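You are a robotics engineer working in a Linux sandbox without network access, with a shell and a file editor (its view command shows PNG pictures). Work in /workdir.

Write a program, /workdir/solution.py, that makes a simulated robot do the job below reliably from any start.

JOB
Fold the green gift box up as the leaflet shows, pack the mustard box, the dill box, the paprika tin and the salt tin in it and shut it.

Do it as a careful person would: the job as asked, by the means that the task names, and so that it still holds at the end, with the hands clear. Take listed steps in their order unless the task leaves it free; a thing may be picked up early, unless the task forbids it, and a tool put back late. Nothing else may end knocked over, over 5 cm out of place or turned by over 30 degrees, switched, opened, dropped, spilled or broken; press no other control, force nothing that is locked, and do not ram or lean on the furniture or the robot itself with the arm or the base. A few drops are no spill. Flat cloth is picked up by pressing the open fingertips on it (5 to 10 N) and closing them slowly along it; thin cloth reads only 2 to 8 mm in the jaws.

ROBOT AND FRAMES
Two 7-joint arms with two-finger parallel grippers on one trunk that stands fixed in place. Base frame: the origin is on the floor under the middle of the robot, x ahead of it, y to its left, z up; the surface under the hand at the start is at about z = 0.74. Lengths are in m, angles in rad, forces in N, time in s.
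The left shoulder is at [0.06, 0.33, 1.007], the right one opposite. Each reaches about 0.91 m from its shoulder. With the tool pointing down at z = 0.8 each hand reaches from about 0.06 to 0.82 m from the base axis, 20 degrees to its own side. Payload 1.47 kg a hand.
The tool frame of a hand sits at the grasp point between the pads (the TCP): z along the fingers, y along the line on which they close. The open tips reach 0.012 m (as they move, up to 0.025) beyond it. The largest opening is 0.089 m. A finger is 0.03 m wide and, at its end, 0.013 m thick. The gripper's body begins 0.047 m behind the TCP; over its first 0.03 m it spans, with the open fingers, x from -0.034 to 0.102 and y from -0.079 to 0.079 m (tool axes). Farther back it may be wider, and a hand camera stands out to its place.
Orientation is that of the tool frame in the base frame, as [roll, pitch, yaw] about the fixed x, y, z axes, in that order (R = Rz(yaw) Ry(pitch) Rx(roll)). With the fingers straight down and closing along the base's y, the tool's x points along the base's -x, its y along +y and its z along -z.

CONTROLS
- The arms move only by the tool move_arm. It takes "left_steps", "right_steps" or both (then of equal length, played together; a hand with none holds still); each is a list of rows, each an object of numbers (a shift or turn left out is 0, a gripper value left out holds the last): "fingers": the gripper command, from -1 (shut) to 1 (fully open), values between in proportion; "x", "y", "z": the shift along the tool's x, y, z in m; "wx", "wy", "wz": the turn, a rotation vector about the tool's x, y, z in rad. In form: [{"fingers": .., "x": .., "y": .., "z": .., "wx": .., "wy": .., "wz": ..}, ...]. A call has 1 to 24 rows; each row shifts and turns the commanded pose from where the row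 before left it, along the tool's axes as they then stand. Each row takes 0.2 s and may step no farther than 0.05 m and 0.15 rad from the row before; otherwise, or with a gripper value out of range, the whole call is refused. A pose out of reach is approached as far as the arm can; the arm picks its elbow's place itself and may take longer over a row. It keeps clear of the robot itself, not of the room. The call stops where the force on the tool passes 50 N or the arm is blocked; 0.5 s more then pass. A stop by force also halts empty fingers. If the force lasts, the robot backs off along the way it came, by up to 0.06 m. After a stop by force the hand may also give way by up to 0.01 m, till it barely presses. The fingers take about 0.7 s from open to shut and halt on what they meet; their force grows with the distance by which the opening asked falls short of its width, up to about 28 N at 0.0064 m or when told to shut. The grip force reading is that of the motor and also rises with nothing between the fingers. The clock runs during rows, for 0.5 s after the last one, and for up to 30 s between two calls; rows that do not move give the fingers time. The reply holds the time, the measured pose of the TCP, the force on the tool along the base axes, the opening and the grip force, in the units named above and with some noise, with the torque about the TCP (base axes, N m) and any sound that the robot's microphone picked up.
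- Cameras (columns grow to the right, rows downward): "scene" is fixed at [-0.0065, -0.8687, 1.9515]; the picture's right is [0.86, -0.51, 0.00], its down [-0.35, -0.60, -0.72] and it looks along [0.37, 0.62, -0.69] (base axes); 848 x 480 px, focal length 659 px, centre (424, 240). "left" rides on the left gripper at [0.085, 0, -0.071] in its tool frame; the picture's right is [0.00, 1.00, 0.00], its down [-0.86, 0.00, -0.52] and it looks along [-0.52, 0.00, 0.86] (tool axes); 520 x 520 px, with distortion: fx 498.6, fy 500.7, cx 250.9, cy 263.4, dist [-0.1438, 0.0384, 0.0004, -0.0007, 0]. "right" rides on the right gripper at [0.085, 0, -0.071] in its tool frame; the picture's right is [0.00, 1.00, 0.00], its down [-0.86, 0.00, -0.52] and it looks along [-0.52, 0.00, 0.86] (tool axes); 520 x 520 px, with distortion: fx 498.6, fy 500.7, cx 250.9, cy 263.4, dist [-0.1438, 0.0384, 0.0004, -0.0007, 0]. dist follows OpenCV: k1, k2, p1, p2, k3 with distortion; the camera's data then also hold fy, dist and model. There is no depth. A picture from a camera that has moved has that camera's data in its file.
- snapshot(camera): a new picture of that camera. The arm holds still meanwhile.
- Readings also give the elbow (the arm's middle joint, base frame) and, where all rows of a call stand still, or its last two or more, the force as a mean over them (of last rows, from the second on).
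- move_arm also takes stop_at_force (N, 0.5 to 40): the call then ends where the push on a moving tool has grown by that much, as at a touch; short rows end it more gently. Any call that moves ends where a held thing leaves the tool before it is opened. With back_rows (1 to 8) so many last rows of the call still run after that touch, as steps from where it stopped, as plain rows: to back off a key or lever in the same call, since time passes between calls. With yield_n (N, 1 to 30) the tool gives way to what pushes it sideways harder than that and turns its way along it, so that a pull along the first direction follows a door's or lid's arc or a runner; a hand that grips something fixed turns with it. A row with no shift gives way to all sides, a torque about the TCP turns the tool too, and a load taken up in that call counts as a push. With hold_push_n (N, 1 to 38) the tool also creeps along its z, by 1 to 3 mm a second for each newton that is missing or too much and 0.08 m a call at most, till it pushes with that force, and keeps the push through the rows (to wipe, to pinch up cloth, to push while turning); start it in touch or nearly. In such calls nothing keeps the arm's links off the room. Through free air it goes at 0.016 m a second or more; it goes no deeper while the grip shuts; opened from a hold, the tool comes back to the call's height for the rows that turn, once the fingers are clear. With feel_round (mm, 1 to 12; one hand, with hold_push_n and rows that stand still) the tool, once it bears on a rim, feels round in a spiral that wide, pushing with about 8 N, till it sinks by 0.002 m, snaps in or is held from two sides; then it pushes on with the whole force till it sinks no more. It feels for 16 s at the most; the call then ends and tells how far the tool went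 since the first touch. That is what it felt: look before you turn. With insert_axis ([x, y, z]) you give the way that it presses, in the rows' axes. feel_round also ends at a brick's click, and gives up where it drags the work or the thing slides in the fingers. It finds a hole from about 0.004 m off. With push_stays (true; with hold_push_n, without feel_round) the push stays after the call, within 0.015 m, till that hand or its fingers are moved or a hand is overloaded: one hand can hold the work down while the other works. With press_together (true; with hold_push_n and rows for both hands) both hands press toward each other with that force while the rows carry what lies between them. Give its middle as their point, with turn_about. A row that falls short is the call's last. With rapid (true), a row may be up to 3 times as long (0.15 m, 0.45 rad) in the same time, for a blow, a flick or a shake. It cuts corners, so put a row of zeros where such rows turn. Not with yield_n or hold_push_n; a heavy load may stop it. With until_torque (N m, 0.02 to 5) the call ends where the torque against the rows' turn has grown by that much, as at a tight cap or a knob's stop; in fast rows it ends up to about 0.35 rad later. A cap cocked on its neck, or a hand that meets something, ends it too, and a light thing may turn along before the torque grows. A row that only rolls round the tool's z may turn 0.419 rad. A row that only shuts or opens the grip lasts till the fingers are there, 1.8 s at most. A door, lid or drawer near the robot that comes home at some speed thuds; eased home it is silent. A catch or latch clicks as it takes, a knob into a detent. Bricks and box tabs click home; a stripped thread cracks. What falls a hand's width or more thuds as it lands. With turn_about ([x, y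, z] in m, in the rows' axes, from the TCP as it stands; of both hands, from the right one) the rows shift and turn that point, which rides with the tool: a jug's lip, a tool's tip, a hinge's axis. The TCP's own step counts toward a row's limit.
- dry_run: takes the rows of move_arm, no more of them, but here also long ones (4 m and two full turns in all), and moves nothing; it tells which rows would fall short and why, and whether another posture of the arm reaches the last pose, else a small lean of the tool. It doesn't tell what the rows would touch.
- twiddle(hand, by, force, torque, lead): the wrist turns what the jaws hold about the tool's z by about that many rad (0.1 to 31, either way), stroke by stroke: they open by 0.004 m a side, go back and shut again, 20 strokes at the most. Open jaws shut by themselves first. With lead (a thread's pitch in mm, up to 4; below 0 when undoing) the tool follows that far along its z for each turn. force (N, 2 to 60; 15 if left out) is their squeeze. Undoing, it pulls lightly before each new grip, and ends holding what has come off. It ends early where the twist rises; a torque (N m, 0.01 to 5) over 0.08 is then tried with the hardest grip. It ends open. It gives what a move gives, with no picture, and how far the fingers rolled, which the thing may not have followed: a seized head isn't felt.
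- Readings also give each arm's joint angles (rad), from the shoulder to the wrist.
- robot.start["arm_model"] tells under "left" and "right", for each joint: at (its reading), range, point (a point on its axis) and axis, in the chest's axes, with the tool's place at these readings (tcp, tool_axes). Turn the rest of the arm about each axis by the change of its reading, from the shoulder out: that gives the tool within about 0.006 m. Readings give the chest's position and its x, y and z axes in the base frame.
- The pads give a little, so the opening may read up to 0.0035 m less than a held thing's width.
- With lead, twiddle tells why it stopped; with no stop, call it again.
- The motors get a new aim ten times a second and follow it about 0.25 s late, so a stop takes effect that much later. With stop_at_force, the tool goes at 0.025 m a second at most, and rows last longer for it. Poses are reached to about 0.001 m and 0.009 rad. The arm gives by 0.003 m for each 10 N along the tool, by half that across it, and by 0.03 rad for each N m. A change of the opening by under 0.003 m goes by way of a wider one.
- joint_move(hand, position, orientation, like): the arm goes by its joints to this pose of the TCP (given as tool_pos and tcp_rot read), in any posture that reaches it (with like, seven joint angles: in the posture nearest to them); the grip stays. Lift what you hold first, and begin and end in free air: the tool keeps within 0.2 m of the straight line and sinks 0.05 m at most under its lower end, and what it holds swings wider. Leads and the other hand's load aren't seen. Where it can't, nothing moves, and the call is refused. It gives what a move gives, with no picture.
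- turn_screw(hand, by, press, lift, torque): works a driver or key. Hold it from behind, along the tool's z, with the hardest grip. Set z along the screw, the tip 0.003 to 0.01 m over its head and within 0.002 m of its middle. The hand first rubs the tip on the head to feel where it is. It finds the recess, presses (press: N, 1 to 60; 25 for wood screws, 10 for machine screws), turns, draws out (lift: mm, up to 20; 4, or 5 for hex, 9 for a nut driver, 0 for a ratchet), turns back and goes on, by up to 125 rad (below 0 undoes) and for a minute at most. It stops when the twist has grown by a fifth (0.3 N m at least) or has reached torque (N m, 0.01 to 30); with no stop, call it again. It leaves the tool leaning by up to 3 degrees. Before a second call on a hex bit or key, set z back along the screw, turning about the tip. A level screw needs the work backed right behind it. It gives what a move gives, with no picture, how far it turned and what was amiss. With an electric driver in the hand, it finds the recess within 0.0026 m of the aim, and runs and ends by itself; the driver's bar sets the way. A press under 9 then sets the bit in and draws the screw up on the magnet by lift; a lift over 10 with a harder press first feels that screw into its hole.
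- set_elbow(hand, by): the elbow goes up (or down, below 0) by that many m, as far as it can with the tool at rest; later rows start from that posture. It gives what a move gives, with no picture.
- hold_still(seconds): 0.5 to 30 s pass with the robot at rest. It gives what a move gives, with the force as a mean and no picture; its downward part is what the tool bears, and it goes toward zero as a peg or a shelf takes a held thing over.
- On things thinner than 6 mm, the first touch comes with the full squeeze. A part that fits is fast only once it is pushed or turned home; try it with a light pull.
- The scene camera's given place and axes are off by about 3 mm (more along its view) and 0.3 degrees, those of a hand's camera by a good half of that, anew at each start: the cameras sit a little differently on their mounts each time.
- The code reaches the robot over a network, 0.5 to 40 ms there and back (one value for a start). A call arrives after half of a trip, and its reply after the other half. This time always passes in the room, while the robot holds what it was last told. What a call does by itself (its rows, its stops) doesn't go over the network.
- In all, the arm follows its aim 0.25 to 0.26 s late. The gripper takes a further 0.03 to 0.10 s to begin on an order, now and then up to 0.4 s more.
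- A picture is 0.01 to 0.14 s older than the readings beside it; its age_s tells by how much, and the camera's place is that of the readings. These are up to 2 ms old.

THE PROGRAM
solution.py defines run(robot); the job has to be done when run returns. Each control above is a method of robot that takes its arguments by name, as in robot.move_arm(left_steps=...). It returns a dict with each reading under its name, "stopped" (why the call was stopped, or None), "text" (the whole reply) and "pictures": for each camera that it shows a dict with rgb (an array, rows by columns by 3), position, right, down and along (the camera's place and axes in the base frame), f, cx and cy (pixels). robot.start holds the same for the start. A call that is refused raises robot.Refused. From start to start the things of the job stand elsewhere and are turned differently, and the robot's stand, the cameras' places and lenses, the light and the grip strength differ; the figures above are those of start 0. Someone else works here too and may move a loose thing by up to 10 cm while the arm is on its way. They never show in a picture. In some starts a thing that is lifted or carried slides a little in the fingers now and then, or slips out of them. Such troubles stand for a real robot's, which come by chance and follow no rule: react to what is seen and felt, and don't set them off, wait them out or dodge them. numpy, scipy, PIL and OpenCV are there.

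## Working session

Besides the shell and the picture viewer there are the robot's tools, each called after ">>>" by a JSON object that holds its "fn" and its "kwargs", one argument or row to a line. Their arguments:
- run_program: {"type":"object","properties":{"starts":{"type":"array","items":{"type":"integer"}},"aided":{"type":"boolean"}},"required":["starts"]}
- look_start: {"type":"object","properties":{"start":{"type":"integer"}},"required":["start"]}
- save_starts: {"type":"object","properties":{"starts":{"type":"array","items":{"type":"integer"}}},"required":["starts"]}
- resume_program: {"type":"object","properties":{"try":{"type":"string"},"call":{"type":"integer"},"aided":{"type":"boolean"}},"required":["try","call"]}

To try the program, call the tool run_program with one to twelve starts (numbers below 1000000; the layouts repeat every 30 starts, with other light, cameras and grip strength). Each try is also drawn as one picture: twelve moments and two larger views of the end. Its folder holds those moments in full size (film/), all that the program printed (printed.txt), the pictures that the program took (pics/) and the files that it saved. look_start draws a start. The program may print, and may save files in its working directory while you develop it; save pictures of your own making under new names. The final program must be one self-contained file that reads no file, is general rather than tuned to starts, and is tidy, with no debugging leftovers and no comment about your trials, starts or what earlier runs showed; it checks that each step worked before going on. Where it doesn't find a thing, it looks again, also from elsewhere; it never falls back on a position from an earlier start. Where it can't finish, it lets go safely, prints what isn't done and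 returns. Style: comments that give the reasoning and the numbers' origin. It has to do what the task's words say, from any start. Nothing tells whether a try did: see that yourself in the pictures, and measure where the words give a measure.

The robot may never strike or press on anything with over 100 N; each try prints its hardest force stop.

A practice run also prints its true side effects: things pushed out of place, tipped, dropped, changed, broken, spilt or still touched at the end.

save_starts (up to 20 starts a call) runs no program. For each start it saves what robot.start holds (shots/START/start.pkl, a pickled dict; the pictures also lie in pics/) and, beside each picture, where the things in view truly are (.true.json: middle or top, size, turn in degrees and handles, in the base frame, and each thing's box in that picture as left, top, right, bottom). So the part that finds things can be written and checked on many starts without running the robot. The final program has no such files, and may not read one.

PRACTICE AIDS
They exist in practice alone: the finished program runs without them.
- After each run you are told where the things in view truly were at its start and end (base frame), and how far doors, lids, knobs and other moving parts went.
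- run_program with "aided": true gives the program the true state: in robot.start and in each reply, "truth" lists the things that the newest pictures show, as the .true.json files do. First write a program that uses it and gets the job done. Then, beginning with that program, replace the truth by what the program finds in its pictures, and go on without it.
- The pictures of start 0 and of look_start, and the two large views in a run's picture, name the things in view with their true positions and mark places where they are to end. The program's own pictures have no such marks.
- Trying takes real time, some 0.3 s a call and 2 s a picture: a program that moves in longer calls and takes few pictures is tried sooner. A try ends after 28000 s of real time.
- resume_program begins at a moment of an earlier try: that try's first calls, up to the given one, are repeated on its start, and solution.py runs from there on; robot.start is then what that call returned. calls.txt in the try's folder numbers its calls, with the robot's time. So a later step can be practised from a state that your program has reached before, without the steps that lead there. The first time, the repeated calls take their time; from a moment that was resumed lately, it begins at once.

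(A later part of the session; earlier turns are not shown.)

View /workdir/start0/pics/000_scene.png

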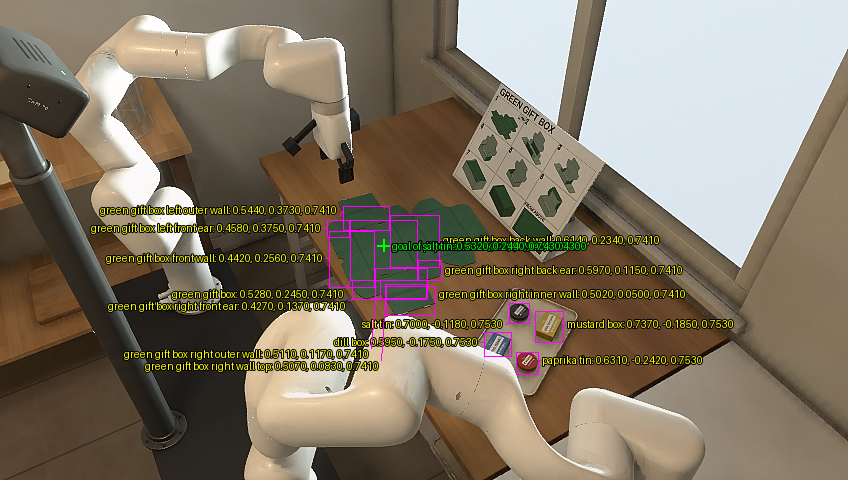

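>>> {"fn": "run_program", "kwargs": {
  "starts": [144,145,146,147,148,149,150,151,152,153,154,160],
  "aided": false
}}

```text
start 144: the program ran to its end; ended at 946 s after 435 calls; force stops 0; side effects: none; picture: runs/052_start144/film.png
truly, at the start (base frame, m): green gift box middle [0.534, 0.258, 0.741], turned -84.0 degrees; mustard box middle [0.62, -0.336, 0.753], turned 115.0 degrees; green gift box inside top [0.538, 0.258, 0.743], turned -84.0 degrees; dill box middle [0.646, -0.196, 0.753], turned 115.0 degrees; paprika tin middle [0.575, -0.224, 0.753], turned 106.0 degrees; salt tin middle [0.69, -0.308, 0.753], turned 106.0 degrees; seasoning tray middle [0.633, -0.266, 0.746], turned 112.0 degrees; green gift box right front ear middle [0.46, 0.13, 0.741], turned to -0.0 degrees (shut 90.0, open 0.0); green gift box front wall middle [0.447, 0.249, 0.741], turned to 0.0 degrees (shut 90.0, open 0.0); green gift box right outer wall middle [0.546, 0.129, 0.741], turned to -0.0 degrees (shut 90.0, open 0.0); green gift box right wall top middle [0.549, 0.096, 0.741], turned to 0.0 degrees (shut 90.0, open 0.0); green gift box right inner wall middle [0.553, 0.063, 0.741], turned to 0.0 degrees (shut 90.0, open 0.0); green gift box right back ear middle [0.631, 0.147, 0.741], turned to 0.0 degrees (shut 90.0, open 0.0); green gift box left front ear middle [0.437, 0.369, 0.741], turned to -0.0 degrees (shut 90.0, open 0.0); green gift box back wall middle [0.62, 0.266, 0.741], turned to -0.0 degrees (shut 90.0, open 0.0); green gift box left outer wall middle [0.521, 0.386, 0.741], turned to -0.0 degrees (shut 90.0, open 0.0)
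truly, at the end (base frame, m): green gift box middle [0.478, 0.199, 0.741], turned -76.0 degrees; mustard box middle [0.47, 0.233, 0.752], turned -167.0 degrees; green gift box inside top [0.482, 0.2, 0.743], turned -76.0 degrees; dill box middle [0.485, 0.166, 0.752], turned 14.0 degrees; paprika tin middle [0.501, 0.125, 0.766], turned 12.0 degrees; salt tin middle [0.69, -0.308, 0.753], turned 106.0 degrees; green gift box left lid wing middle [0.539, 0.327, 0.846], turned to 0.0 degrees (shut 90.0, open 0.0); green gift box left wall top middle [0.455, 0.291, 0.803], turned to 85.1 degrees (shut 90.0, open 0.0); green gift box left outer wall middle [0.454, 0.295, 0.772], turned to 89.6 degrees (shut 90.0, open 0.0); green gift box left inner wall middle [0.456, 0.288, 0.773], turned to 94.2 degrees (shut 90.0, open 0.0); green gift box tuck flap middle [0.613, 0.232, 0.91], turned to 0.3 degrees (shut 90.0, open 0.0); green gift box lid middle [0.564, 0.22, 0.846], turned to -39.0 degrees (shut 90.0, open 0.0); green gift box front wall middle [0.421, 0.185, 0.772], turned to 86.1 degrees (shut 90.0, open 0.0); green gift box back wall middle [0.532, 0.212, 0.772], turned to 90.9 degrees (shut 90.0, open 0.0); red napkin middle [0.566, -0.696, 0.762]; green gift box right wall top middle [0.501, 0.107, 0.803], turned to 81.7 degrees (shut 90.0, open 0.0)
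truly, parts that move: green gift box right front ear turns from 90 (shut) to 0 (open) degrees: -0 at the start, -29.1 to 152.2 on the way, 89.5 at the end; green gift box front wall turns from 90 (shut) to 0 (open) degrees: 0 at the start, 0 to 147.3 on the way, 86.1 at the end; green gift box right outer wall turns from 90 (shut) to 0 (open) degrees: -0 at the start, -0 to 90.4 on the way, 89.6 at the end; green gift box right wall top turns from 90 (shut) to 0 (open) degrees: 0 at the start, 0 to 97 on the way, 81.7 at the end; green gift box right inner wall turns from 90 (shut) to 0 (open) degrees: 0 at the start, 0 to 110.2 on the way, 97.6 at the end; green gift box right back ear turns from 90 (shut) to 0 (open) degrees: 0 at the start, -78.7 to 154.8 on the way, 89.5 at the end; green gift box left front ear turns from 90 (shut) to 0 (open) degrees: -0 at the start, -29.1 to 152 on the way, 89.5 at the end; green gift box back wall turns from 90 (shut) to 0 (open) degrees: -0 at the start, -0 to 162.5 on the way, 90.9 at the end
Stopped, as the paprika tin is not to be seen. Not done: pack the paprika tin, pack the salt tin, bend the lid's wings and tuck flap, shut the lid.

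start 145: the program ran to its end; ended at 913 s after 520 calls; force stops 1, the hardest at 50 N; side effects: none; picture: runs/052_start145/film.png
truly, at the start (base frame, m): green gift box middle [0.598, 0.339, 0.741], turned -68.0 degrees; mustard box middle [0.612, -0.033, 0.753], turned -9.0 degrees; green gift box inside top [0.602, 0.34, 0.743], turned -68.0 degrees; dill box middle [0.713, -0.132, 0.753], turned -9.0 degrees; paprika tin middle [0.729, -0.058, 0.753], turned -18.0 degrees; salt tin middle [0.596, -0.107, 0.753], turned -18.0 degrees; green gift box front wall middle [0.518, 0.306, 0.741], turned to 0.0 degrees (shut 90.0, open 0.0); green gift box left front ear middle [0.473, 0.417, 0.741], turned to -0.0 degrees (shut 90.0, open 0.0); green gift box right front ear middle [0.564, 0.195, 0.741], turned to -0.0 degrees (shut 90.0, open 0.0); red napkin middle [0.666, -0.647, 0.762]; green gift box left outer wall middle [0.549, 0.458, 0.741], turned to -0.0 degrees (shut 90.0, open 0.0); green gift box right outer wall middle [0.647, 0.219, 0.741], turned to -0.0 degrees (shut 90.0, open 0.0); green gift box left wall top middle [0.536, 0.49, 0.741], turned to 0.0 degrees (shut 90.0, open 0.0); green gift box right wall top middle [0.66, 0.188, 0.741], turned to 0.0 degrees (shut 90.0, open 0.0)
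truly, at the end (base frame, m): green gift box middle [0.557, 0.169, 0.741], turned -98.0 degrees; green gift box left wall top middle [0.57, 0.263, 0.803], turned to 81.2 degrees (shut 90.0, open 0.0); green gift box left front ear middle [0.538, 0.267, 0.771], turned to 89.5 degrees (shut 90.0, open 0.0); green gift box left outer wall middle [0.57, 0.266, 0.772], turned to 89.6 degrees (shut 90.0, open 0.0); green gift box left lid wing middle [0.567, 0.25, 0.781], turned to 103.0 degrees (shut 90.0, open 0.0); green gift box left inner wall middle [0.569, 0.259, 0.774], turned to 98.1 degrees (shut 90.0, open 0.0); green gift box tuck flap middle [0.503, 0.176, 0.777], turned to 91.5 degrees (shut 90.0, open 0.0); green gift box front wall middle [0.5, 0.177, 0.772], turned to 89.1 degrees (shut 90.0, open 0.0); green gift box lid middle [0.557, 0.169, 0.803], turned to 88.0 degrees (shut 90.0, open 0.0); red napkin middle [0.666, -0.647, 0.762]
truly, parts that move: green gift box front wall turns from 90 (shut) to 0 (open) degrees: 0 at the start, 0 to 142.4 on the way, 89.1 at the end; green gift box left front ear turns from 90 (shut) to 0 (open) degrees: -0 at the start, -16.5 to 152.7 on the way, 89.5 at the end; green gift box right front ear turns from 90 (shut) to 0 (open) degrees: -0 at the start, -37.6 to 154.5 on the way, 89.5 at the end; green gift box left outer wall turns from 90 (shut) to 0 (open) degrees: -0 at the start, -1.7 to 90.4 on the way, 89.6 at the end; green gift box right outer wall turns from 90 (shut) to 0 (open) degrees: -0 at the start, -0 to 90.5 on the way, 89.6 at the end; green gift box left wall top turns from 90 (shut) to 0 (open) degrees: 0 at the start, 0 to 94 on the way, 81.2 at the end; green gift box right wall top turns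 from 90 (shut) to 0 (open) degrees: 0 at the start, 0 to 93.9 on the way, 82 at the end; green gift box back wall turns from 90 (shut) to 0 (open) degrees: -0 at the start, -0 to 162.5 on the way, 91.3 at the end
The box is folded, packed and shut.

start 146: the program ran to its end; ended at 755 s after 409 calls; force stops 0; side effects: none; picture: runs/052_start146/film.png
truly, at the start (base frame, m): green gift box middle [0.538, 0.115, 0.741], turned 46.0 degrees; mustard box middle [0.574, -0.329, 0.753], turned 144.0 degrees; green gift box inside top [0.535, 0.118, 0.743], turned 46.0 degrees; dill box middle [0.529, -0.194, 0.753], turned 144.0 degrees; paprika tin middle [0.481, -0.253, 0.753], turned 135.0 degrees; salt tin middle [0.622, -0.27, 0.753], turned 135.0 degrees; green gift box left back ear middle [0.392, 0.09, 0.741], turned to 0.0 degrees (shut 90.0, open 0.0); green gift box left outer wall middle [0.447, 0.023, 0.741], turned to -0.0 degrees (shut 90.0, open 0.0); green gift box back wall middle [0.475, 0.177, 0.741], turned to -0.0 degrees (shut 90.0, open 0.0); green gift box left wall top middle [0.423, -0.001, 0.741], turned to 0.0 degrees (shut 90.0, open 0.0); green gift box left lid wing middle [0.337, 0.159, 0.741], turned to 0.0 degrees (shut 90.0, open 0.0); green gift box left inner wall middle [0.4, -0.024, 0.741], turned to 0.0 degrees (shut 90.0, open 0.0); green gift box lid middle [0.415, 0.236, 0.741], turned to -0.0 degrees (shut 90.0, open 0.0); green gift box left front ear middle [0.515, -0.03, 0.741], turned to -0.0 degrees (shut 90.0, open 0.0); green gift box front wall middle [0.599, 0.055, 0.741], turned to 0.0 degrees (shut 90.0, open 0.0); green gift box right back ear middle [0.561, 0.261, 0.741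], turned to 0.0 degrees (shut 90.0, open 0.0)
truly, at the end (base frame, m): green gift box middle [0.435, 0.139, 0.741], turned -91.0 degrees; green gift box left wall top middle [0.437, 0.234, 0.803], turned to 83.3 degrees (shut 90.0, open 0.0); green gift box left outer wall middle [0.437, 0.237, 0.772], turned to 89.6 degrees (shut 90.0, open 0.0); green gift box left inner wall middle [0.437, 0.23, 0.773], turned to 95.9 degrees (shut 90.0, open 0.0); green gift box left lid wing middle [0.437, 0.22, 0.779], turned to 103.1 degrees (shut 90.0, open 0.0); seasoning tray middle [0.551, -0.261, 0.746], turned 141.0 degrees; green gift box lid middle [0.435, 0.139, 0.801], turned to 90.7 degrees (shut 90.0, open 0.0); green gift box front wall middle [0.378, 0.14, 0.772], turned to 89.1 degrees (shut 90.0, open 0.0); green gift box tuck flap middle [0.381, 0.14, 0.772], turned to 89.0 degrees (shut 90.0, open 0.0); green gift box back wall middle [0.491, 0.137, 0.772], turned to 91.3 degrees (shut 90.0, open 0.0)
truly, parts that move: green gift box left back ear turns from 90 (shut) to 0 (open) degrees: 0 at the start, -76.9 to 151.5 on the way, 89.5 at the end; green gift box left outer wall turns from 90 (shut) to 0 (open) degrees: -0 at the start, -0.3 to 90.4 on the way, 89.6 at the end; green gift box back wall turns from 90 (shut) to 0 (open) degrees: -0 at the start, -0 to 161.9 on the way, 91.3 at the end; green gift box left wall top turns from 90 (shut) to 0 (open) degrees: 0 at the start, 0 to 99.3 on the way, 83.3 at the end; green gift box left lid wing turns from 90 (shut) to 0 (open) degrees: 0 at the start, 0 to 172 on the way, 103.1 at the end; green gift box left inner wall turns from 90 (shut) to 0 (open) degrees: 0 at the start, 0 to 110.1 on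 the way, 95.9 at the end; green gift box lid turns from 90 (shut) to 0 (open) degrees: -0 at the start, -70.5 to 90.7 on the way, 90.7 at the end; green gift box left front ear turns from 90 (shut) to 0 (open) degrees: -0 at the start, -44.6 to 153.7 on the way, 89.5 at the end
The box is folded, packed and shut.

start 147: the program ran to its end; ended at 717 s after 400 calls; force stops 0; side effects: none; picture: runs/052_start147/film.png
truly, at the start (base frame, m): green gift box middle [0.559, 0.319, 0.741], turned -82.0 degrees; mustard box middle [0.583, -0.121, 0.753], turned 50.0 degrees; green gift box inside top [0.563, 0.319, 0.743], turned -82.0 degrees; dill box middle [0.721, -0.086, 0.753], turned 50.0 degrees; paprika tin middle [0.665, -0.034, 0.753], turned 41.0 degrees; salt tin middle [0.638, -0.173, 0.753], turned 41.0 degrees; green gift box front wall middle [0.473, 0.307, 0.741], turned to 0.0 degrees (shut 90.0, open 0.0); green gift box right front ear middle [0.49, 0.189, 0.741], turned to -0.0 degrees (shut 90.0, open 0.0); green gift box left front ear middle [0.458, 0.426, 0.741], turned to -0.0 degrees (shut 90.0, open 0.0); green gift box right outer wall middle [0.576, 0.191, 0.741], turned to -0.0 degrees (shut 90.0, open 0.0); green gift box right wall top middle [0.58, 0.157, 0.741], turned to 0.0 degrees (shut 90.0, open 0.0); green gift box left outer wall middle [0.542, 0.447, 0.741], turned to -0.0 degrees (shut 90.0, open 0.0); seasoning tray middle [0.652, -0.103, 0.746], turned 47.0 degrees; green gift box back wall middle [0.645, 0.33, 0.741], turned to -0.0 degrees (shut 90.0, open 0.0); green gift box right inner wall middle [0.585, 0.124, 0.741], turned to 0.0 degrees (shut 90.0, open 0.0); green gift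 box left wall top middle [0.537, 0.48, 0.741], turned to 0.0 degrees (shut 90.0, open 0.0)
truly, at the end (base frame, m): green gift box middle [0.54, 0.149, 0.741], turned -91.0 degrees; green gift box left wall top middle [0.542, 0.244, 0.803], turned to 82.4 degrees (shut 90.0, open 0.0); green gift box left outer wall middle [0.542, 0.247, 0.772], turned to 89.6 degrees (shut 90.0, open 0.0); green gift box left inner wall middle [0.542, 0.24, 0.773], turned to 96.9 degrees (shut 90.0, open 0.0); green gift box left lid wing middle [0.542, 0.23, 0.78], turned to 103.1 degrees (shut 90.0, open 0.0); green gift box tuck flap middle [0.486, 0.15, 0.773], turned to 89.7 degrees (shut 90.0, open 0.0); green gift box front wall middle [0.483, 0.15, 0.772], turned to 89.1 degrees (shut 90.0, open 0.0); green gift box lid middle [0.54, 0.149, 0.801], turned to 89.9 degrees (shut 90.0, open 0.0); red napkin middle [0.616, -0.646, 0.762]
truly, parts that move: green gift box front wall turns from 90 (shut) to 0 (open) degrees: 0 at the start, 0 to 150.1 on the way, 89.1 at the end; green gift box right front ear turns from 90 (shut) to 0 (open) degrees: -0 at the start, -41.2 to 154.1 on the way, 89.5 at the end; green gift box left front ear turns from 90 (shut) to 0 (open) degrees: -0 at the start, -41.2 to 153.4 on the way, 89.5 at the end; green gift box right outer wall turns from 90 (shut) to 0 (open) degrees: -0 at the start, -0 to 90.4 on the way, 89.6 at the end; green gift box right wall top turns from 90 (shut) to 0 (open) degrees: 0 at the start, 0 to 97.4 on the way, 82.6 at the end; green gift box left outer wall turns from 90 (shut) to 0 (open) degrees: -0 at the start, -1.7 to 90.4 on the way, 89.6 at the end; green gift box back wall turns from 90 (shut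) to 0 (open) degrees: -0 at the start, -0 to 162 on the way, 91.3 at the end; green gift box right inner wall turns from 90 (shut) to 0 (open) degrees: 0 at the start, 0 to 109 on the way, 96.7 at the end
The box is folded, packed and shut.

start 148: the program ran to its end; ended at 781 s after 428 calls; force stops 1, the hardest at 50 N; side effects: none; picture: runs/052_start148/film.png
truly, at the start (base frame, m): green gift box middle [0.493, 0.157, 0.741], turned -104.0 degrees; mustard box middle [0.676, -0.317, 0.753], turned -136.0 degrees; green gift box inside top [0.497, 0.156, 0.743], turned -104.0 degrees; dill box middle [0.535, -0.338, 0.753], turned -136.0 degrees; paprika tin middle [0.585, -0.396, 0.753], turned -145.0 degrees; salt tin middle [0.626, -0.259, 0.753], turned -145.0 degrees; green gift box right back ear middle [0.548, 0.021, 0.741], turned to 0.0 degrees (shut 90.0, open 0.0); green gift box right outer wall middle [0.463, 0.032, 0.741], turned to -0.0 degrees (shut 90.0, open 0.0); green gift box back wall middle [0.578, 0.137, 0.741], turned to -0.0 degrees (shut 90.0, open 0.0); green gift box right wall top middle [0.455, -0.001, 0.741], turned to 0.0 degrees (shut 90.0, open 0.0); green gift box right inner wall middle [0.447, -0.033, 0.741], turned to 0.0 degrees (shut 90.0, open 0.0); green gift box right lid wing middle [0.636, 0.01, 0.741], turned to 0.0 degrees (shut 90.0, open 0.0); green gift box front wall middle [0.409, 0.178, 0.741], turned to 0.0 degrees (shut 90.0, open 0.0); green gift box lid middle [0.661, 0.117, 0.741], turned to -0.0 degrees (shut 90.0, open 0.0); green gift box left back ear middle [0.604, 0.254, 0.741], turned to 0.0 degrees (shut 90.0, open 0.0); green gift box left outer wall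 middle [0.523, 0.283, 0.741], turned to -0.0 degrees (shut 90.0, open 0.0)
truly, at the end (base frame, m): green gift box middle [0.479, 0.142, 0.741], turned -91.0 degrees; green gift box left wall top middle [0.482, 0.237, 0.803], turned to 84.5 degrees (shut 90.0, open 0.0); green gift box left outer wall middle [0.482, 0.24, 0.772], turned to 89.6 degrees (shut 90.0, open 0.0); green gift box left inner wall middle [0.482, 0.233, 0.773], turned to 94.8 degrees (shut 90.0, open 0.0); green gift box left lid wing middle [0.481, 0.224, 0.78], turned to 102.9 degrees (shut 90.0, open 0.0); seasoning tray middle [0.606, -0.328, 0.746], turned -139.0 degrees; green gift box lid middle [0.48, 0.142, 0.802], turned to 89.4 degrees (shut 90.0, open 0.0); green gift box tuck flap middle [0.425, 0.143, 0.774], turned to 90.2 degrees (shut 90.0, open 0.0); green gift box front wall middle [0.422, 0.143, 0.772], turned to 89.1 degrees (shut 90.0, open 0.0); green gift box back wall middle [0.535, 0.14, 0.772], turned to 91.3 degrees (shut 90.0, open 0.0)
truly, parts that move: green gift box right back ear turns from 90 (shut) to 0 (open) degrees: 0 at the start, -78.5 to 90.1 on the way, 89.5 at the end; green gift box right outer wall turns from 90 (shut) to 0 (open) degrees: -0 at the start, -0 to 90.4 on the way, 89.6 at the end; green gift box back wall turns from 90 (shut) to 0 (open) degrees: -0 at the start, -0 to 162.4 on the way, 91.3 at the end; green gift box right wall top turns from 90 (shut) to 0 (open) degrees: 0 at the start, 0 to 98.1 on the way, 83.6 at the end; green gift box right inner wall turns from 90 (shut) to 0 (open) degrees: 0 at the start, 0 to 110.6 on the way, 95.7 at the end; green gift box right lid wing turns from 90 (shut) to 0 (open) degrees: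 0 at the start, 0 to 172 on the way, 103.3 at the end; green gift box front wall turns from 90 (shut) to 0 (open) degrees: 0 at the start, 0 to 149.7 on the way, 89.1 at the end; green gift box lid turns from 90 (shut) to 0 (open) degrees: -0 at the start, -70.7 to 89.4 on the way, 89.4 at the end
The box is folded, packed and shut.

start 149: the program ran to its end; ended at 761 s after 418 calls; force stops 0; side effects: none; picture: runs/052_start149/film.png
truly, at the start (base frame, m): green gift box middle [0.598, 0.101, 0.741], turned -66.0 degrees; mustard box middle [0.767, -0.254, 0.753], turned -123.0 degrees; green gift box inside top [0.601, 0.103, 0.743], turned -66.0 degrees; dill box middle [0.635, -0.306, 0.753], turned -123.0 degrees; paprika tin middle [0.697, -0.351, 0.753], turned -132.0 degrees; salt tin middle [0.706, -0.209, 0.753], turned -132.0 degrees; green gift box front wall middle [0.518, 0.066, 0.741], turned to 0.0 degrees (shut 90.0, open 0.0); green gift box left front ear middle [0.471, 0.176, 0.741], turned to -0.0 degrees (shut 90.0, open 0.0); green gift box right front ear middle [0.568, -0.043, 0.741], turned to -0.0 degrees (shut 90.0, open 0.0); green gift box left outer wall middle [0.545, 0.219, 0.741], turned to -0.0 degrees (shut 90.0, open 0.0); green gift box left wall top middle [0.532, 0.25, 0.741], turned to 0.0 degrees (shut 90.0, open 0.0); green gift box right outer wall middle [0.65, -0.017, 0.741], turned to -0.0 degrees (shut 90.0, open 0.0); green gift box left inner wall middle [0.518, 0.281, 0.741], turned to 0.0 degrees (shut 90.0, open 0.0); green gift box back wall middle [0.677, 0.137, 0.741], turned to -0.0 degrees (shut 90.0, open 0.0); green gift box right wall top middle [0.664, -0.047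, 0.741], turned to 0.0 degrees (shut 90.0, open 0.0); green gift box left back ear middle [0.627, 0.246, 0.741], turned to 0.0 degrees (shut 90.0, open 0.0)
truly, at the end (base frame, m): green gift box middle [0.581, 0.124, 0.741], turned -97.0 degrees; green gift box left wall top middle [0.592, 0.219, 0.803], turned to 81.4 degrees (shut 90.0, open 0.0); green gift box left outer wall middle [0.593, 0.222, 0.772], turned to 89.6 degrees (shut 90.0, open 0.0); green gift box left inner wall middle [0.592, 0.215, 0.774], turned to 97.8 degrees (shut 90.0, open 0.0); green gift box left lid wing middle [0.591, 0.206, 0.778], turned to 103.1 degrees (shut 90.0, open 0.0); green gift box front wall middle [0.524, 0.131, 0.772], turned to 89.1 degrees (shut 90.0, open 0.0); green gift box tuck flap middle [0.527, 0.131, 0.771], turned to 88.4 degrees (shut 90.0, open 0.0); green gift box lid middle [0.581, 0.124, 0.8], turned to 91.2 degrees (shut 90.0, open 0.0)
truly, parts that move: green gift box front wall turns from 90 (shut) to 0 (open) degrees: 0 at the start, 0 to 148.1 on the way, 89.1 at the end; green gift box left front ear turns from 90 (shut) to 0 (open) degrees: -0 at the start, -32.8 to 154.9 on the way, 89.5 at the end; green gift box right front ear turns from 90 (shut) to 0 (open) degrees: -0 at the start, -32.8 to 154.2 on the way, 89.5 at the end; green gift box left outer wall turns from 90 (shut) to 0 (open) degrees: -0 at the start, -0.1 to 90.4 on the way, 89.6 at the end; green gift box left wall top turns from 90 (shut) to 0 (open) degrees: 0 at the start, -0.1 to 99 on the way, 81.4 at the end; green gift box right outer wall turns from 90 (shut) to 0 (open) degrees: -0 at the start, -0 to 90.4 on the way, 89.6 at the end; green gift box left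 inner wall turns from 90 (shut) to 0 (open) degrees: 0 at the start, 0 to 110.9 on the way, 97.8 at the end; green gift box back wall turns from 90 (shut) to 0 (open) degrees: -0 at the start, -0 to 162.1 on the way, 91.3 at the end
The box is folded, packed and shut.

start 150: the program ran to its end; ended at 776 s after 424 calls; force stops 0; side effects: none; picture: runs/052_start150/film.png
truly, at the start (base frame, m): green gift box middle [0.528, 0.245, 0.741], turned -97.0 degrees; mustard box middle [0.737, -0.185, 0.753], turned -148.0 degrees; green gift box inside top [0.532, 0.244, 0.743], turned -97.0 degrees; dill box middle [0.595, -0.175, 0.753], turned -148.0 degrees; paprika tin middle [0.631, -0.242, 0.753], turned -157.0 degrees; salt tin middle [0.7, -0.118, 0.753], turned -157.0 degrees; green gift box right front ear middle [0.427, 0.137, 0.741], turned to -0.0 degrees (shut 90.0, open 0.0); green gift box right outer wall middle [0.511, 0.117, 0.741], turned to -0.0 degrees (shut 90.0, open 0.0); green gift box right wall top middle [0.507, 0.083, 0.741], turned to 0.0 degrees (shut 90.0, open 0.0); green gift box right inner wall middle [0.502, 0.05, 0.741], turned to 0.0 degrees (shut 90.0, open 0.0); green gift box front wall middle [0.442, 0.256, 0.741], turned to 0.0 degrees (shut 90.0, open 0.0); green gift box right back ear middle [0.597, 0.115, 0.741], turned to 0.0 degrees (shut 90.0, open 0.0); green gift box back wall middle [0.614, 0.234, 0.741], turned to -0.0 degrees (shut 90.0, open 0.0); red napkin middle [0.566, -0.646, 0.762]; green gift box left front ear middle [0.458, 0.375, 0.741], turned to -0.0 degrees (shut 90.0, open 0.0); green gift box right lid wing middle [0.685, 0.114, 0.741], turned to 0.0 degrees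 (shut 90.0, open 0.0)
truly, at the end (base frame, m): green gift box middle [0.486, 0.144, 0.741], turned -91.0 degrees; green gift box left wall top middle [0.488, 0.239, 0.803], turned to 82.7 degrees (shut 90.0, open 0.0); green gift box left outer wall middle [0.488, 0.242, 0.772], turned to 89.6 degrees (shut 90.0, open 0.0); green gift box left inner wall middle [0.487, 0.235, 0.773], turned to 96.6 degrees (shut 90.0, open 0.0); green gift box left lid wing middle [0.488, 0.226, 0.778], turned to 103.0 degrees (shut 90.0, open 0.0); red napkin middle [0.566, -0.646, 0.762]; green gift box lid middle [0.486, 0.144, 0.8], turned to 91.1 degrees (shut 90.0, open 0.0); green gift box front wall middle [0.429, 0.145, 0.772], turned to 89.1 degrees (shut 90.0, open 0.0); green gift box tuck flap middle [0.432, 0.145, 0.771], turned to 88.4 degrees (shut 90.0, open 0.0); green gift box back wall middle [0.542, 0.143, 0.772], turned to 91.3 degrees (shut 90.0, open 0.0)
truly, parts that move: green gift box right front ear turns from 90 (shut) to 0 (open) degrees: -0 at the start, -42.8 to 152.5 on the way, 89.5 at the end; green gift box right outer wall turns from 90 (shut) to 0 (open) degrees: -0 at the start, -0 to 90.4 on the way, 89.6 at the end; green gift box right wall top turns from 90 (shut) to 0 (open) degrees: 0 at the start, 0 to 99.2 on the way, 82.9 at the end; green gift box right inner wall turns from 90 (shut) to 0 (open) degrees: 0 at the start, 0 to 108.3 on the way, 96.4 at the end; green gift box front wall turns from 90 (shut) to 0 (open) degrees: 0 at the start, 0 to 151.7 on the way, 89.1 at the end; green gift box right back ear turns from 90 (shut) to 0 (open) degrees: 0 at the start, -76.3 to 150.1 on the way, 89.5 at the end; green gift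 box back wall turns from 90 (shut) to 0 (open) degrees: -0 at the start, -0 to 161.7 on the way, 91.3 at the end; green gift box left front ear turns from 90 (shut) to 0 (open) degrees: -0 at the start, -42.8 to 154 on the way, 89.5 at the end
The box is folded, packed and shut.

start 151: the program ran to its end; ended at 748 s after 405 calls; force stops 2, the hardest at 50 N; side effects: none; picture: runs/052_start151/film.png
truly, at the start (base frame, m): green gift box middle [0.494, 0.258, 0.741], turned -70.0 degrees; mustard box middle [0.482, -0.303, 0.753], turned 72.0 degrees; green gift box inside top [0.498, 0.26, 0.743], turned -70.0 degrees; dill box middle [0.596, -0.218, 0.753], turned 72.0 degrees; paprika tin middle [0.525, -0.191, 0.753], turned 63.0 degrees; salt tin middle [0.553, -0.33, 0.753], turned 63.0 degrees; green gift box front wall middle [0.413, 0.228, 0.741], turned to 0.0 degrees (shut 90.0, open 0.0); green gift box right outer wall middle [0.539, 0.137, 0.741], turned to -0.0 degrees (shut 90.0, open 0.0); green gift box right front ear middle [0.455, 0.116, 0.741], turned to -0.0 degrees (shut 90.0, open 0.0); green gift box right wall top middle [0.551, 0.105, 0.741], turned to 0.0 degrees (shut 90.0, open 0.0); green gift box back wall middle [0.576, 0.288, 0.741], turned to -0.0 degrees (shut 90.0, open 0.0); green gift box right back ear middle [0.616, 0.175, 0.741], turned to 0.0 degrees (shut 90.0, open 0.0); green gift box right inner wall middle [0.562, 0.074, 0.741], turned to 0.0 degrees (shut 90.0, open 0.0); green gift box left outer wall middle [0.45, 0.379, 0.741], turned to -0.0 degrees (shut 90.0, open 0.0); green gift box left front ear middle [0.373, 0.341, 0.741], turned to -0.0 degrees (shut 90.0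, open 0.0); green gift box lid middle [0.656, 0.318, 0.741], turned to -0.0 degrees (shut 90.0, open 0.0)
truly, at the end (base frame, m): green gift box middle [0.485, 0.14, 0.741], turned -91.0 degrees; green gift box left wall top middle [0.487, 0.236, 0.803], turned to 80.2 degrees (shut 90.0, open 0.0); green gift box left outer wall middle [0.487, 0.239, 0.772], turned to 89.6 degrees (shut 90.0, open 0.0); green gift box left inner wall middle [0.487, 0.232, 0.774], turned to 99.0 degrees (shut 90.0, open 0.0); green gift box left lid wing middle [0.486, 0.222, 0.78], turned to 103.2 degrees (shut 90.0, open 0.0); seasoning tray middle [0.539, -0.26, 0.746], turned 69.0 degrees; green gift box lid middle [0.485, 0.14, 0.802], turned to 89.6 degrees (shut 90.0, open 0.0); green gift box tuck flap middle [0.431, 0.142, 0.774], turned to 90.1 degrees (shut 90.0, open 0.0); green gift box front wall middle [0.428, 0.142, 0.772], turned to 89.1 degrees (shut 90.0, open 0.0); red napkin middle [0.566, -0.696, 0.762]; green gift box back wall middle [0.54, 0.139, 0.772], turned to 91.3 degrees (shut 90.0, open 0.0)
truly, parts that move: green gift box front wall turns from 90 (shut) to 0 (open) degrees: 0 at the start, 0 to 146.9 on the way, 89.1 at the end; green gift box right outer wall turns from 90 (shut) to 0 (open) degrees: -0 at the start, -0 to 90.4 on the way, 89.6 at the end; green gift box right front ear turns from 90 (shut) to 0 (open) degrees: -0 at the start, -27.9 to 153.1 on the way, 89.5 at the end; green gift box right wall top turns from 90 (shut) to 0 (open) degrees: 0 at the start, -0.2 to 96.8 on the way, 81.7 at the end; green gift box back wall turns from 90 (shut) to 0 (open) degrees: -0 at the start, -0 to 162.5 on the way, 91.3 at the end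; green gift box right back ear turns from 90 (shut) to 0 (open) degrees: 0 at the start, -78.8 to 90 on the way, 89.5 at the end; green gift box right inner wall turns from 90 (shut) to 0 (open) degrees: 0 at the start, -0.1 to 109.7 on the way, 97.5 at the end; green gift box left outer wall turns from 90 (shut) to 0 (open) degrees: -0 at the start, -1.7 to 90.4 on the way, 89.6 at the end
The box is folded, packed and shut.

start 152: the program ran to its end; ended at 717 s after 390 calls; force stops 1, the hardest at 50 N; side effects: none; picture: runs/052_start152/film.png
truly, at the start (base frame, m): green gift box middle [0.598, 0.139, 0.741], turned -125.0 degrees; mustard box middle [0.549, -0.161, 0.753], turned 5.0 degrees; green gift box inside top [0.601, 0.137, 0.743], turned -125.0 degrees; dill box middle [0.672, -0.232, 0.753], turned 5.0 degrees; paprika tin middle [0.669, -0.156, 0.753], turned -4.0 degrees; salt tin middle [0.552, -0.237, 0.753], turned -4.0 degrees; green gift box front wall middle [0.527, 0.188, 0.741], turned to 0.0 degrees (shut 90.0, open 0.0); green gift box right front ear middle [0.459, 0.089, 0.741], turned to -0.0 degrees (shut 90.0, open 0.0); green gift box right outer wall middle [0.525, 0.033, 0.741], turned to -0.0 degrees (shut 90.0, open 0.0); green gift box left front ear middle [0.596, 0.286, 0.741], turned to -0.0 degrees (shut 90.0, open 0.0); green gift box right wall top middle [0.505, 0.005, 0.741], turned to 0.0 degrees (shut 90.0, open 0.0); seasoning tray middle [0.611, -0.196, 0.746], turned 2.0 degrees; green gift box right inner wall middle [0.486, -0.022, 0.741], turned to 0.0 degrees (shut 90.0, open 0.0); green gift box left outer wall middle [0.672, 0.245, 0.741], turned to -0.0 degrees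 (shut 90.0, open 0.0); green gift box back wall middle [0.67, 0.089, 0.741], turned to -0.0 degrees (shut 90.0, open 0.0); green gift box right back ear middle [0.6, -0.008, 0.741], turned to 0.0 degrees (shut 90.0, open 0.0)
truly, at the end (base frame, m): green gift box middle [0.533, 0.146, 0.741], turned -91.0 degrees; green gift box left wall top middle [0.535, 0.241, 0.803], turned to 82.9 degrees (shut 90.0, open 0.0); green gift box left outer wall middle [0.536, 0.244, 0.772], turned to 89.6 degrees (shut 90.0, open 0.0); green gift box left inner wall middle [0.535, 0.237, 0.773], turned to 96.4 degrees (shut 90.0, open 0.0); green gift box left lid wing middle [0.535, 0.228, 0.779], turned to 103.1 degrees (shut 90.0, open 0.0); green gift box front wall middle [0.476, 0.147, 0.772], turned to 89.1 degrees (shut 90.0, open 0.0); green gift box tuck flap middle [0.479, 0.147, 0.773], turned to 89.5 degrees (shut 90.0, open 0.0); green gift box lid middle [0.533, 0.146, 0.801], turned to 90.1 degrees (shut 90.0, open 0.0); seasoning tray middle [0.611, -0.196, 0.746], turned 2.0 degrees
truly, parts that move: green gift box front wall turns from 90 (shut) to 0 (open) degrees: 0 at the start, 0 to 153.7 on the way, 89.1 at the end; green gift box right front ear turns from 90 (shut) to 0 (open) degrees: -0 at the start, -54.4 to 154.3 on the way, 89.5 at the end; green gift box right outer wall turns from 90 (shut) to 0 (open) degrees: -0 at the start, -0 to 90.4 on the way, 89.6 at the end; green gift box left front ear turns from 90 (shut) to 0 (open) degrees: -0 at the start, -54.4 to 151.5 on the way, 89.5 at the end; green gift box right wall top turns from 90 (shut) to 0 (open) degrees: 0 at the start, 0 to 90.7 on the way, 80.7 at the end; green gift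 box right inner wall turns from 90 (shut) to 0 (open) degrees: 0 at the start, 0 to 110 on the way, 98.6 at the end; green gift box left outer wall turns from 90 (shut) to 0 (open) degrees: -0 at the start, -1.7 to 90.4 on the way, 89.6 at the end; green gift box back wall turns from 90 (shut) to 0 (open) degrees: -0 at the start, -0 to 162.5 on the way, 91.3 at the end
The box is folded, packed and shut.

start 153: the program ran to its end; ended at 764 s after 421 calls; force stops 0; side effects: none; picture: runs/052_start153/film.png
truly, at the start (base frame, m): green gift box middle [0.586, 0.224, 0.741], turned -137.0 degrees; mustard box middle [0.718, -0.321, 0.753], turned -140.0 degrees; green gift box inside top [0.589, 0.221, 0.743], turned -137.0 degrees; dill box middle [0.577, -0.332, 0.753], turned -140.0 degrees; paprika tin middle [0.622, -0.393, 0.753], turned -149.0 degrees; salt tin middle [0.673, -0.26, 0.753], turned -149.0 degrees; green gift box right inner wall middle [0.444, 0.089, 0.741], turned to 0.0 degrees (shut 90.0, open 0.0); green gift box right wall top middle [0.468, 0.112, 0.741], turned to 0.0 degrees (shut 90.0, open 0.0); green gift box right outer wall middle [0.493, 0.136, 0.741], turned to -0.0 degrees (shut 90.0, open 0.0); green gift box right back ear middle [0.558, 0.08, 0.741], turned to 0.0 degrees (shut 90.0, open 0.0); green gift box right front ear middle [0.44, 0.204, 0.741], turned to -0.0 degrees (shut 90.0, open 0.0); green gift box right lid wing middle [0.626, 0.023, 0.741], turned to 0.0 degrees (shut 90.0, open 0.0); green gift box back wall middle [0.646, 0.161, 0.741], turned to -0.0 degrees (shut 90.0, open 0.0); seasoning tray middle [0.648, -0.327, 0.746], turned -143.0 degrees; green gift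 box front wall middle [0.527, 0.287, 0.741], turned to 0.0 degrees (shut 90.0, open 0.0); green gift box lid middle [0.705, 0.099, 0.741], turned to -0.0 degrees (shut 90.0, open 0.0)
truly, at the end (base frame, m): green gift box middle [0.48, 0.137, 0.741], turned -91.0 degrees; green gift box left wall top middle [0.482, 0.232, 0.803], turned to 83.9 degrees (shut 90.0, open 0.0); green gift box left outer wall middle [0.482, 0.236, 0.772], turned to 89.6 degrees (shut 90.0, open 0.0); green gift box left inner wall middle [0.481, 0.229, 0.773], turned to 95.4 degrees (shut 90.0, open 0.0); green gift box left lid wing middle [0.482, 0.219, 0.778], turned to 103.0 degrees (shut 90.0, open 0.0); green gift box lid middle [0.48, 0.137, 0.8], turned to 91.2 degrees (shut 90.0, open 0.0); green gift box front wall middle [0.423, 0.138, 0.772], turned to 89.1 degrees (shut 90.0, open 0.0); green gift box tuck flap middle [0.426, 0.138, 0.771], turned to 88.4 degrees (shut 90.0, open 0.0); seasoning tray middle [0.648, -0.327, 0.746], turned -143.0 degrees; green gift box back wall middle [0.536, 0.136, 0.772], turned to 91.3 degrees (shut 90.0, open 0.0)
truly, parts that move: green gift box right inner wall turns from 90 (shut) to 0 (open) degrees: 0 at the start, 0 to 111 on the way, 98.9 at the end; green gift box right wall top turns from 90 (shut) to 0 (open) degrees: 0 at the start, 0 to 80.6 on the way, 80.3 at the end; green gift box right outer wall turns from 90 (shut) to 0 (open) degrees: -0 at the start, -0 to 90.4 on the way, 89.6 at the end; green gift box right back ear turns from 90 (shut) to 0 (open) degrees: 0 at the start, -78.8 to 153.9 on the way, 89.5 at the end; green gift box right front ear turns from 90 (shut) to 0 (open) degrees: -0 at the start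, -37.2 to 156 on the way, 89.5 at the end; green gift box right lid wing turns from 90 (shut) to 0 (open) degrees: 0 at the start, -0.3 to 172 on the way, 103.2 at the end; green gift box back wall turns from 90 (shut) to 0 (open) degrees: -0 at the start, -0 to 162.5 on the way, 91.3 at the end; green gift box front wall turns from 90 (shut) to 0 (open) degrees: 0 at the start, 0 to 149.1 on the way, 89.1 at the end
The box is folded, packed and shut.

start 154: the program ran to its end; ended at 764 s after 423 calls; force stops 0; side effects: none; picture: runs/052_start154/film.png
truly, at the start (base frame, m): green gift box middle [0.563, -0.051, 0.741], turned 47.0 degrees; mustard box middle [0.688, -0.418, 0.753], turned -125.0 degrees; green gift box inside top [0.56, -0.048, 0.743], turned 47.0 degrees; dill box middle [0.554, -0.465, 0.753], turned -125.0 degrees; paprika tin middle [0.613, -0.512, 0.753], turned -134.0 degrees; salt tin middle [0.628, -0.371, 0.753], turned -134.0 degrees; green gift box back wall middle [0.499, 0.009, 0.741], turned to -0.0 degrees (shut 90.0, open 0.0); green gift box left back ear middle [0.419, -0.081, 0.741], turned to 0.0 degrees (shut 90.0, open 0.0); green gift box lid middle [0.436, 0.066, 0.741], turned to -0.0 degrees (shut 90.0, open 0.0); green gift box left lid wing middle [0.361, -0.014, 0.741], turned to 0.0 degrees (shut 90.0, open 0.0); green gift box left outer wall middle [0.475, -0.145, 0.741], turned to -0.0 degrees (shut 90.0, open 0.0); green gift box left wall top middle [0.452, -0.17, 0.741], turned to 0.0 degrees (shut 90.0, open 0.0); green gift box tuck flap middle [0.376, 0.122, 0.741], turned to -0.0 degrees (shut 90.0, open 0.0); green gift box right back ear middle [0.581, 0.096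, 0.741], turned to 0.0 degrees (shut 90.0, open 0.0); green gift box right lid wing middle [0.51, 0.147, 0.741], turned to 0.0 degrees (shut 90.0, open 0.0); green gift box left inner wall middle [0.43, -0.195, 0.741], turned to 0.0 degrees (shut 90.0, open 0.0)
truly, at the end (base frame, m): green gift box middle [0.482, 0.141, 0.741], turned -92.0 degrees; green gift box left wall top middle [0.485, 0.236, 0.803], turned to 82.3 degrees (shut 90.0, open 0.0); green gift box left outer wall middle [0.485, 0.239, 0.772], turned to 89.6 degrees (shut 90.0, open 0.0); green gift box left inner wall middle [0.484, 0.232, 0.773], turned to 96.9 degrees (shut 90.0, open 0.0); green gift box left lid wing middle [0.484, 0.223, 0.78], turned to 103.1 degrees (shut 90.0, open 0.0); seasoning tray middle [0.621, -0.442, 0.746], turned -128.0 degrees; green gift box lid middle [0.482, 0.141, 0.802], turned to 89.0 degrees (shut 90.0, open 0.0); green gift box tuck flap middle [0.428, 0.142, 0.775], turned to 90.6 degrees (shut 90.0, open 0.0); green gift box front wall middle [0.425, 0.142, 0.772], turned to 89.1 degrees (shut 90.0, open 0.0); green gift box back wall middle [0.538, 0.139, 0.772], turned to 91.3 degrees (shut 90.0, open 0.0)
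truly, parts that move: green gift box back wall turns from 90 (shut) to 0 (open) degrees: -0 at the start, -0 to 162.3 on the way, 91.3 at the end; green gift box left back ear turns from 90 (shut) to 0 (open) degrees: 0 at the start, -78.2 to 152.1 on the way, 89.5 at the end; green gift box lid turns from 90 (shut) to 0 (open) degrees: -0 at the start, -72.8 to 89 on the way, 89 at the end; green gift box left lid wing turns from 90 (shut) to 0 (open) degrees: 0 at the start, 0 to 172 on the way, 103.1 at the end; green gift box left outer wall turns from 90 (shut) to 0 (open) degrees: -0 at the start, -1.7 to 90.4 on the way, 89.6 at the end; green gift box left wall top turns from 90 (shut) to 0 (open) degrees: 0 at the start, 0 to 99.1 on the way, 82.3 at the end; green gift box tuck flap turns from 90 (shut) to 0 (open) degrees: -0 at the start, -5.2 to 106.9 on the way, 90.6 at the end; green gift box right back ear turns from 90 (shut) to 0 (open) degrees: 0 at the start, -78.2 to 154.3 on the way, 89.5 at the end
The box is folded, packed and shut.

start 160: the program ran to its end; ended at 805 s after 449 calls; force stops 0; side effects: none; picture: runs/052_start160/film.png
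truly, at the start (base frame, m): green gift box middle [0.6, 0.21, 0.741], turned -94.0 degrees; mustard box middle [0.617, -0.121, 0.753], turned 25.0 degrees; green gift box inside top [0.604, 0.21, 0.743], turned -94.0 degrees; dill box middle [0.757, -0.146, 0.753], turned 25.0 degrees; paprika tin middle [0.728, -0.076, 0.753], turned 16.0 degrees; salt tin middle [0.646, -0.192, 0.753], turned 16.0 degrees; green gift box right front ear middle [0.506, 0.096, 0.741], turned to -0.0 degrees (shut 90.0, open 0.0); green gift box front wall middle [0.513, 0.216, 0.741], turned to 0.0 degrees (shut 90.0, open 0.0); green gift box right outer wall middle [0.591, 0.081, 0.741], turned to -0.0 degrees (shut 90.0, open 0.0); green gift box right wall top middle [0.588, 0.047, 0.741], turned to 0.0 degrees (shut 90.0, open 0.0); green gift box left front ear middle [0.523, 0.336, 0.741], turned to -0.0 degrees (shut 90.0, open 0.0); green gift box right inner wall middle [0.586, 0.014, 0.741], turned to 0.0 degrees (shut 90.0, open 0.0); green gift box right back ear middle [0.677, 0.084, 0.741], turned to 0.0 degrees (shut 90.0, open 0.0); green gift box left outer wall middle [0.609, 0.339, 0.741], turned to -0.0 degrees (shut 90.0, open 0.0); green gift box back wall middle [0.687, 0.204, 0.741], turned to -0.0 degrees (shut 90.0, open 0.0); green gift box left wall top middle [0.612, 0.372, 0.741], turned to 0.0 degrees (shut 90.0, open 0.0)
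truly, at the end (base frame, m): green gift box middle [0.583, 0.099, 0.741], turned -97.0 degrees; green gift box left wall top middle [0.595, 0.194, 0.803], turned to 82.8 degrees (shut 90.0, open 0.0); green gift box left outer wall middle [0.595, 0.197, 0.772], turned to 89.6 degrees (shut 90.0, open 0.0); green gift box left inner wall middle [0.594, 0.19, 0.773], turned to 96.4 degrees (shut 90.0, open 0.0); green gift box left lid wing middle [0.593, 0.181, 0.779], turned to 103.1 degrees (shut 90.0, open 0.0); red napkin middle [0.666, -0.646, 0.762]
truly, parts that move: green gift box right front ear turns from 90 (shut) to 0 (open) degrees: -0 at the start, -38.4 to 155.3 on the way, 89.5 at the end; green gift box front wall turns from 90 (shut) to 0 (open) degrees: 0 at the start, 0 to 149.4 on the way, 89.1 at the end; green gift box right outer wall turns from 90 (shut) to 0 (open) degrees: -0 at the start, -0 to 90.4 on the way, 89.6 at the end; green gift box right wall top turns from 90 (shut) to 0 (open) degrees: 0 at the start, 0 to 99.3 on the way, 82.2 at the end; green gift box left front ear turns from 90 (shut) to 0 (open) degrees: -0 at the start, -38.4 to 150.5 on the way, 89.5 at the end; green gift box right inner wall turns from 90 (shut) to 0 (open) degrees: 0 at the start, 0 to 109.8 on the way, 97.1 at the end; green gift box right back ear turns from 90 (shut) to 0 (open) degrees: 0 at the start, -78.8 to 152.2 on the way, 89.5 at the end; green gift box left outer wall turns from 90 (shut) to 0 (open) degrees: -0 at the start, -0.1 to 90.4 on the way, 89.6 at the end
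The box is folded, packed and shut.
```

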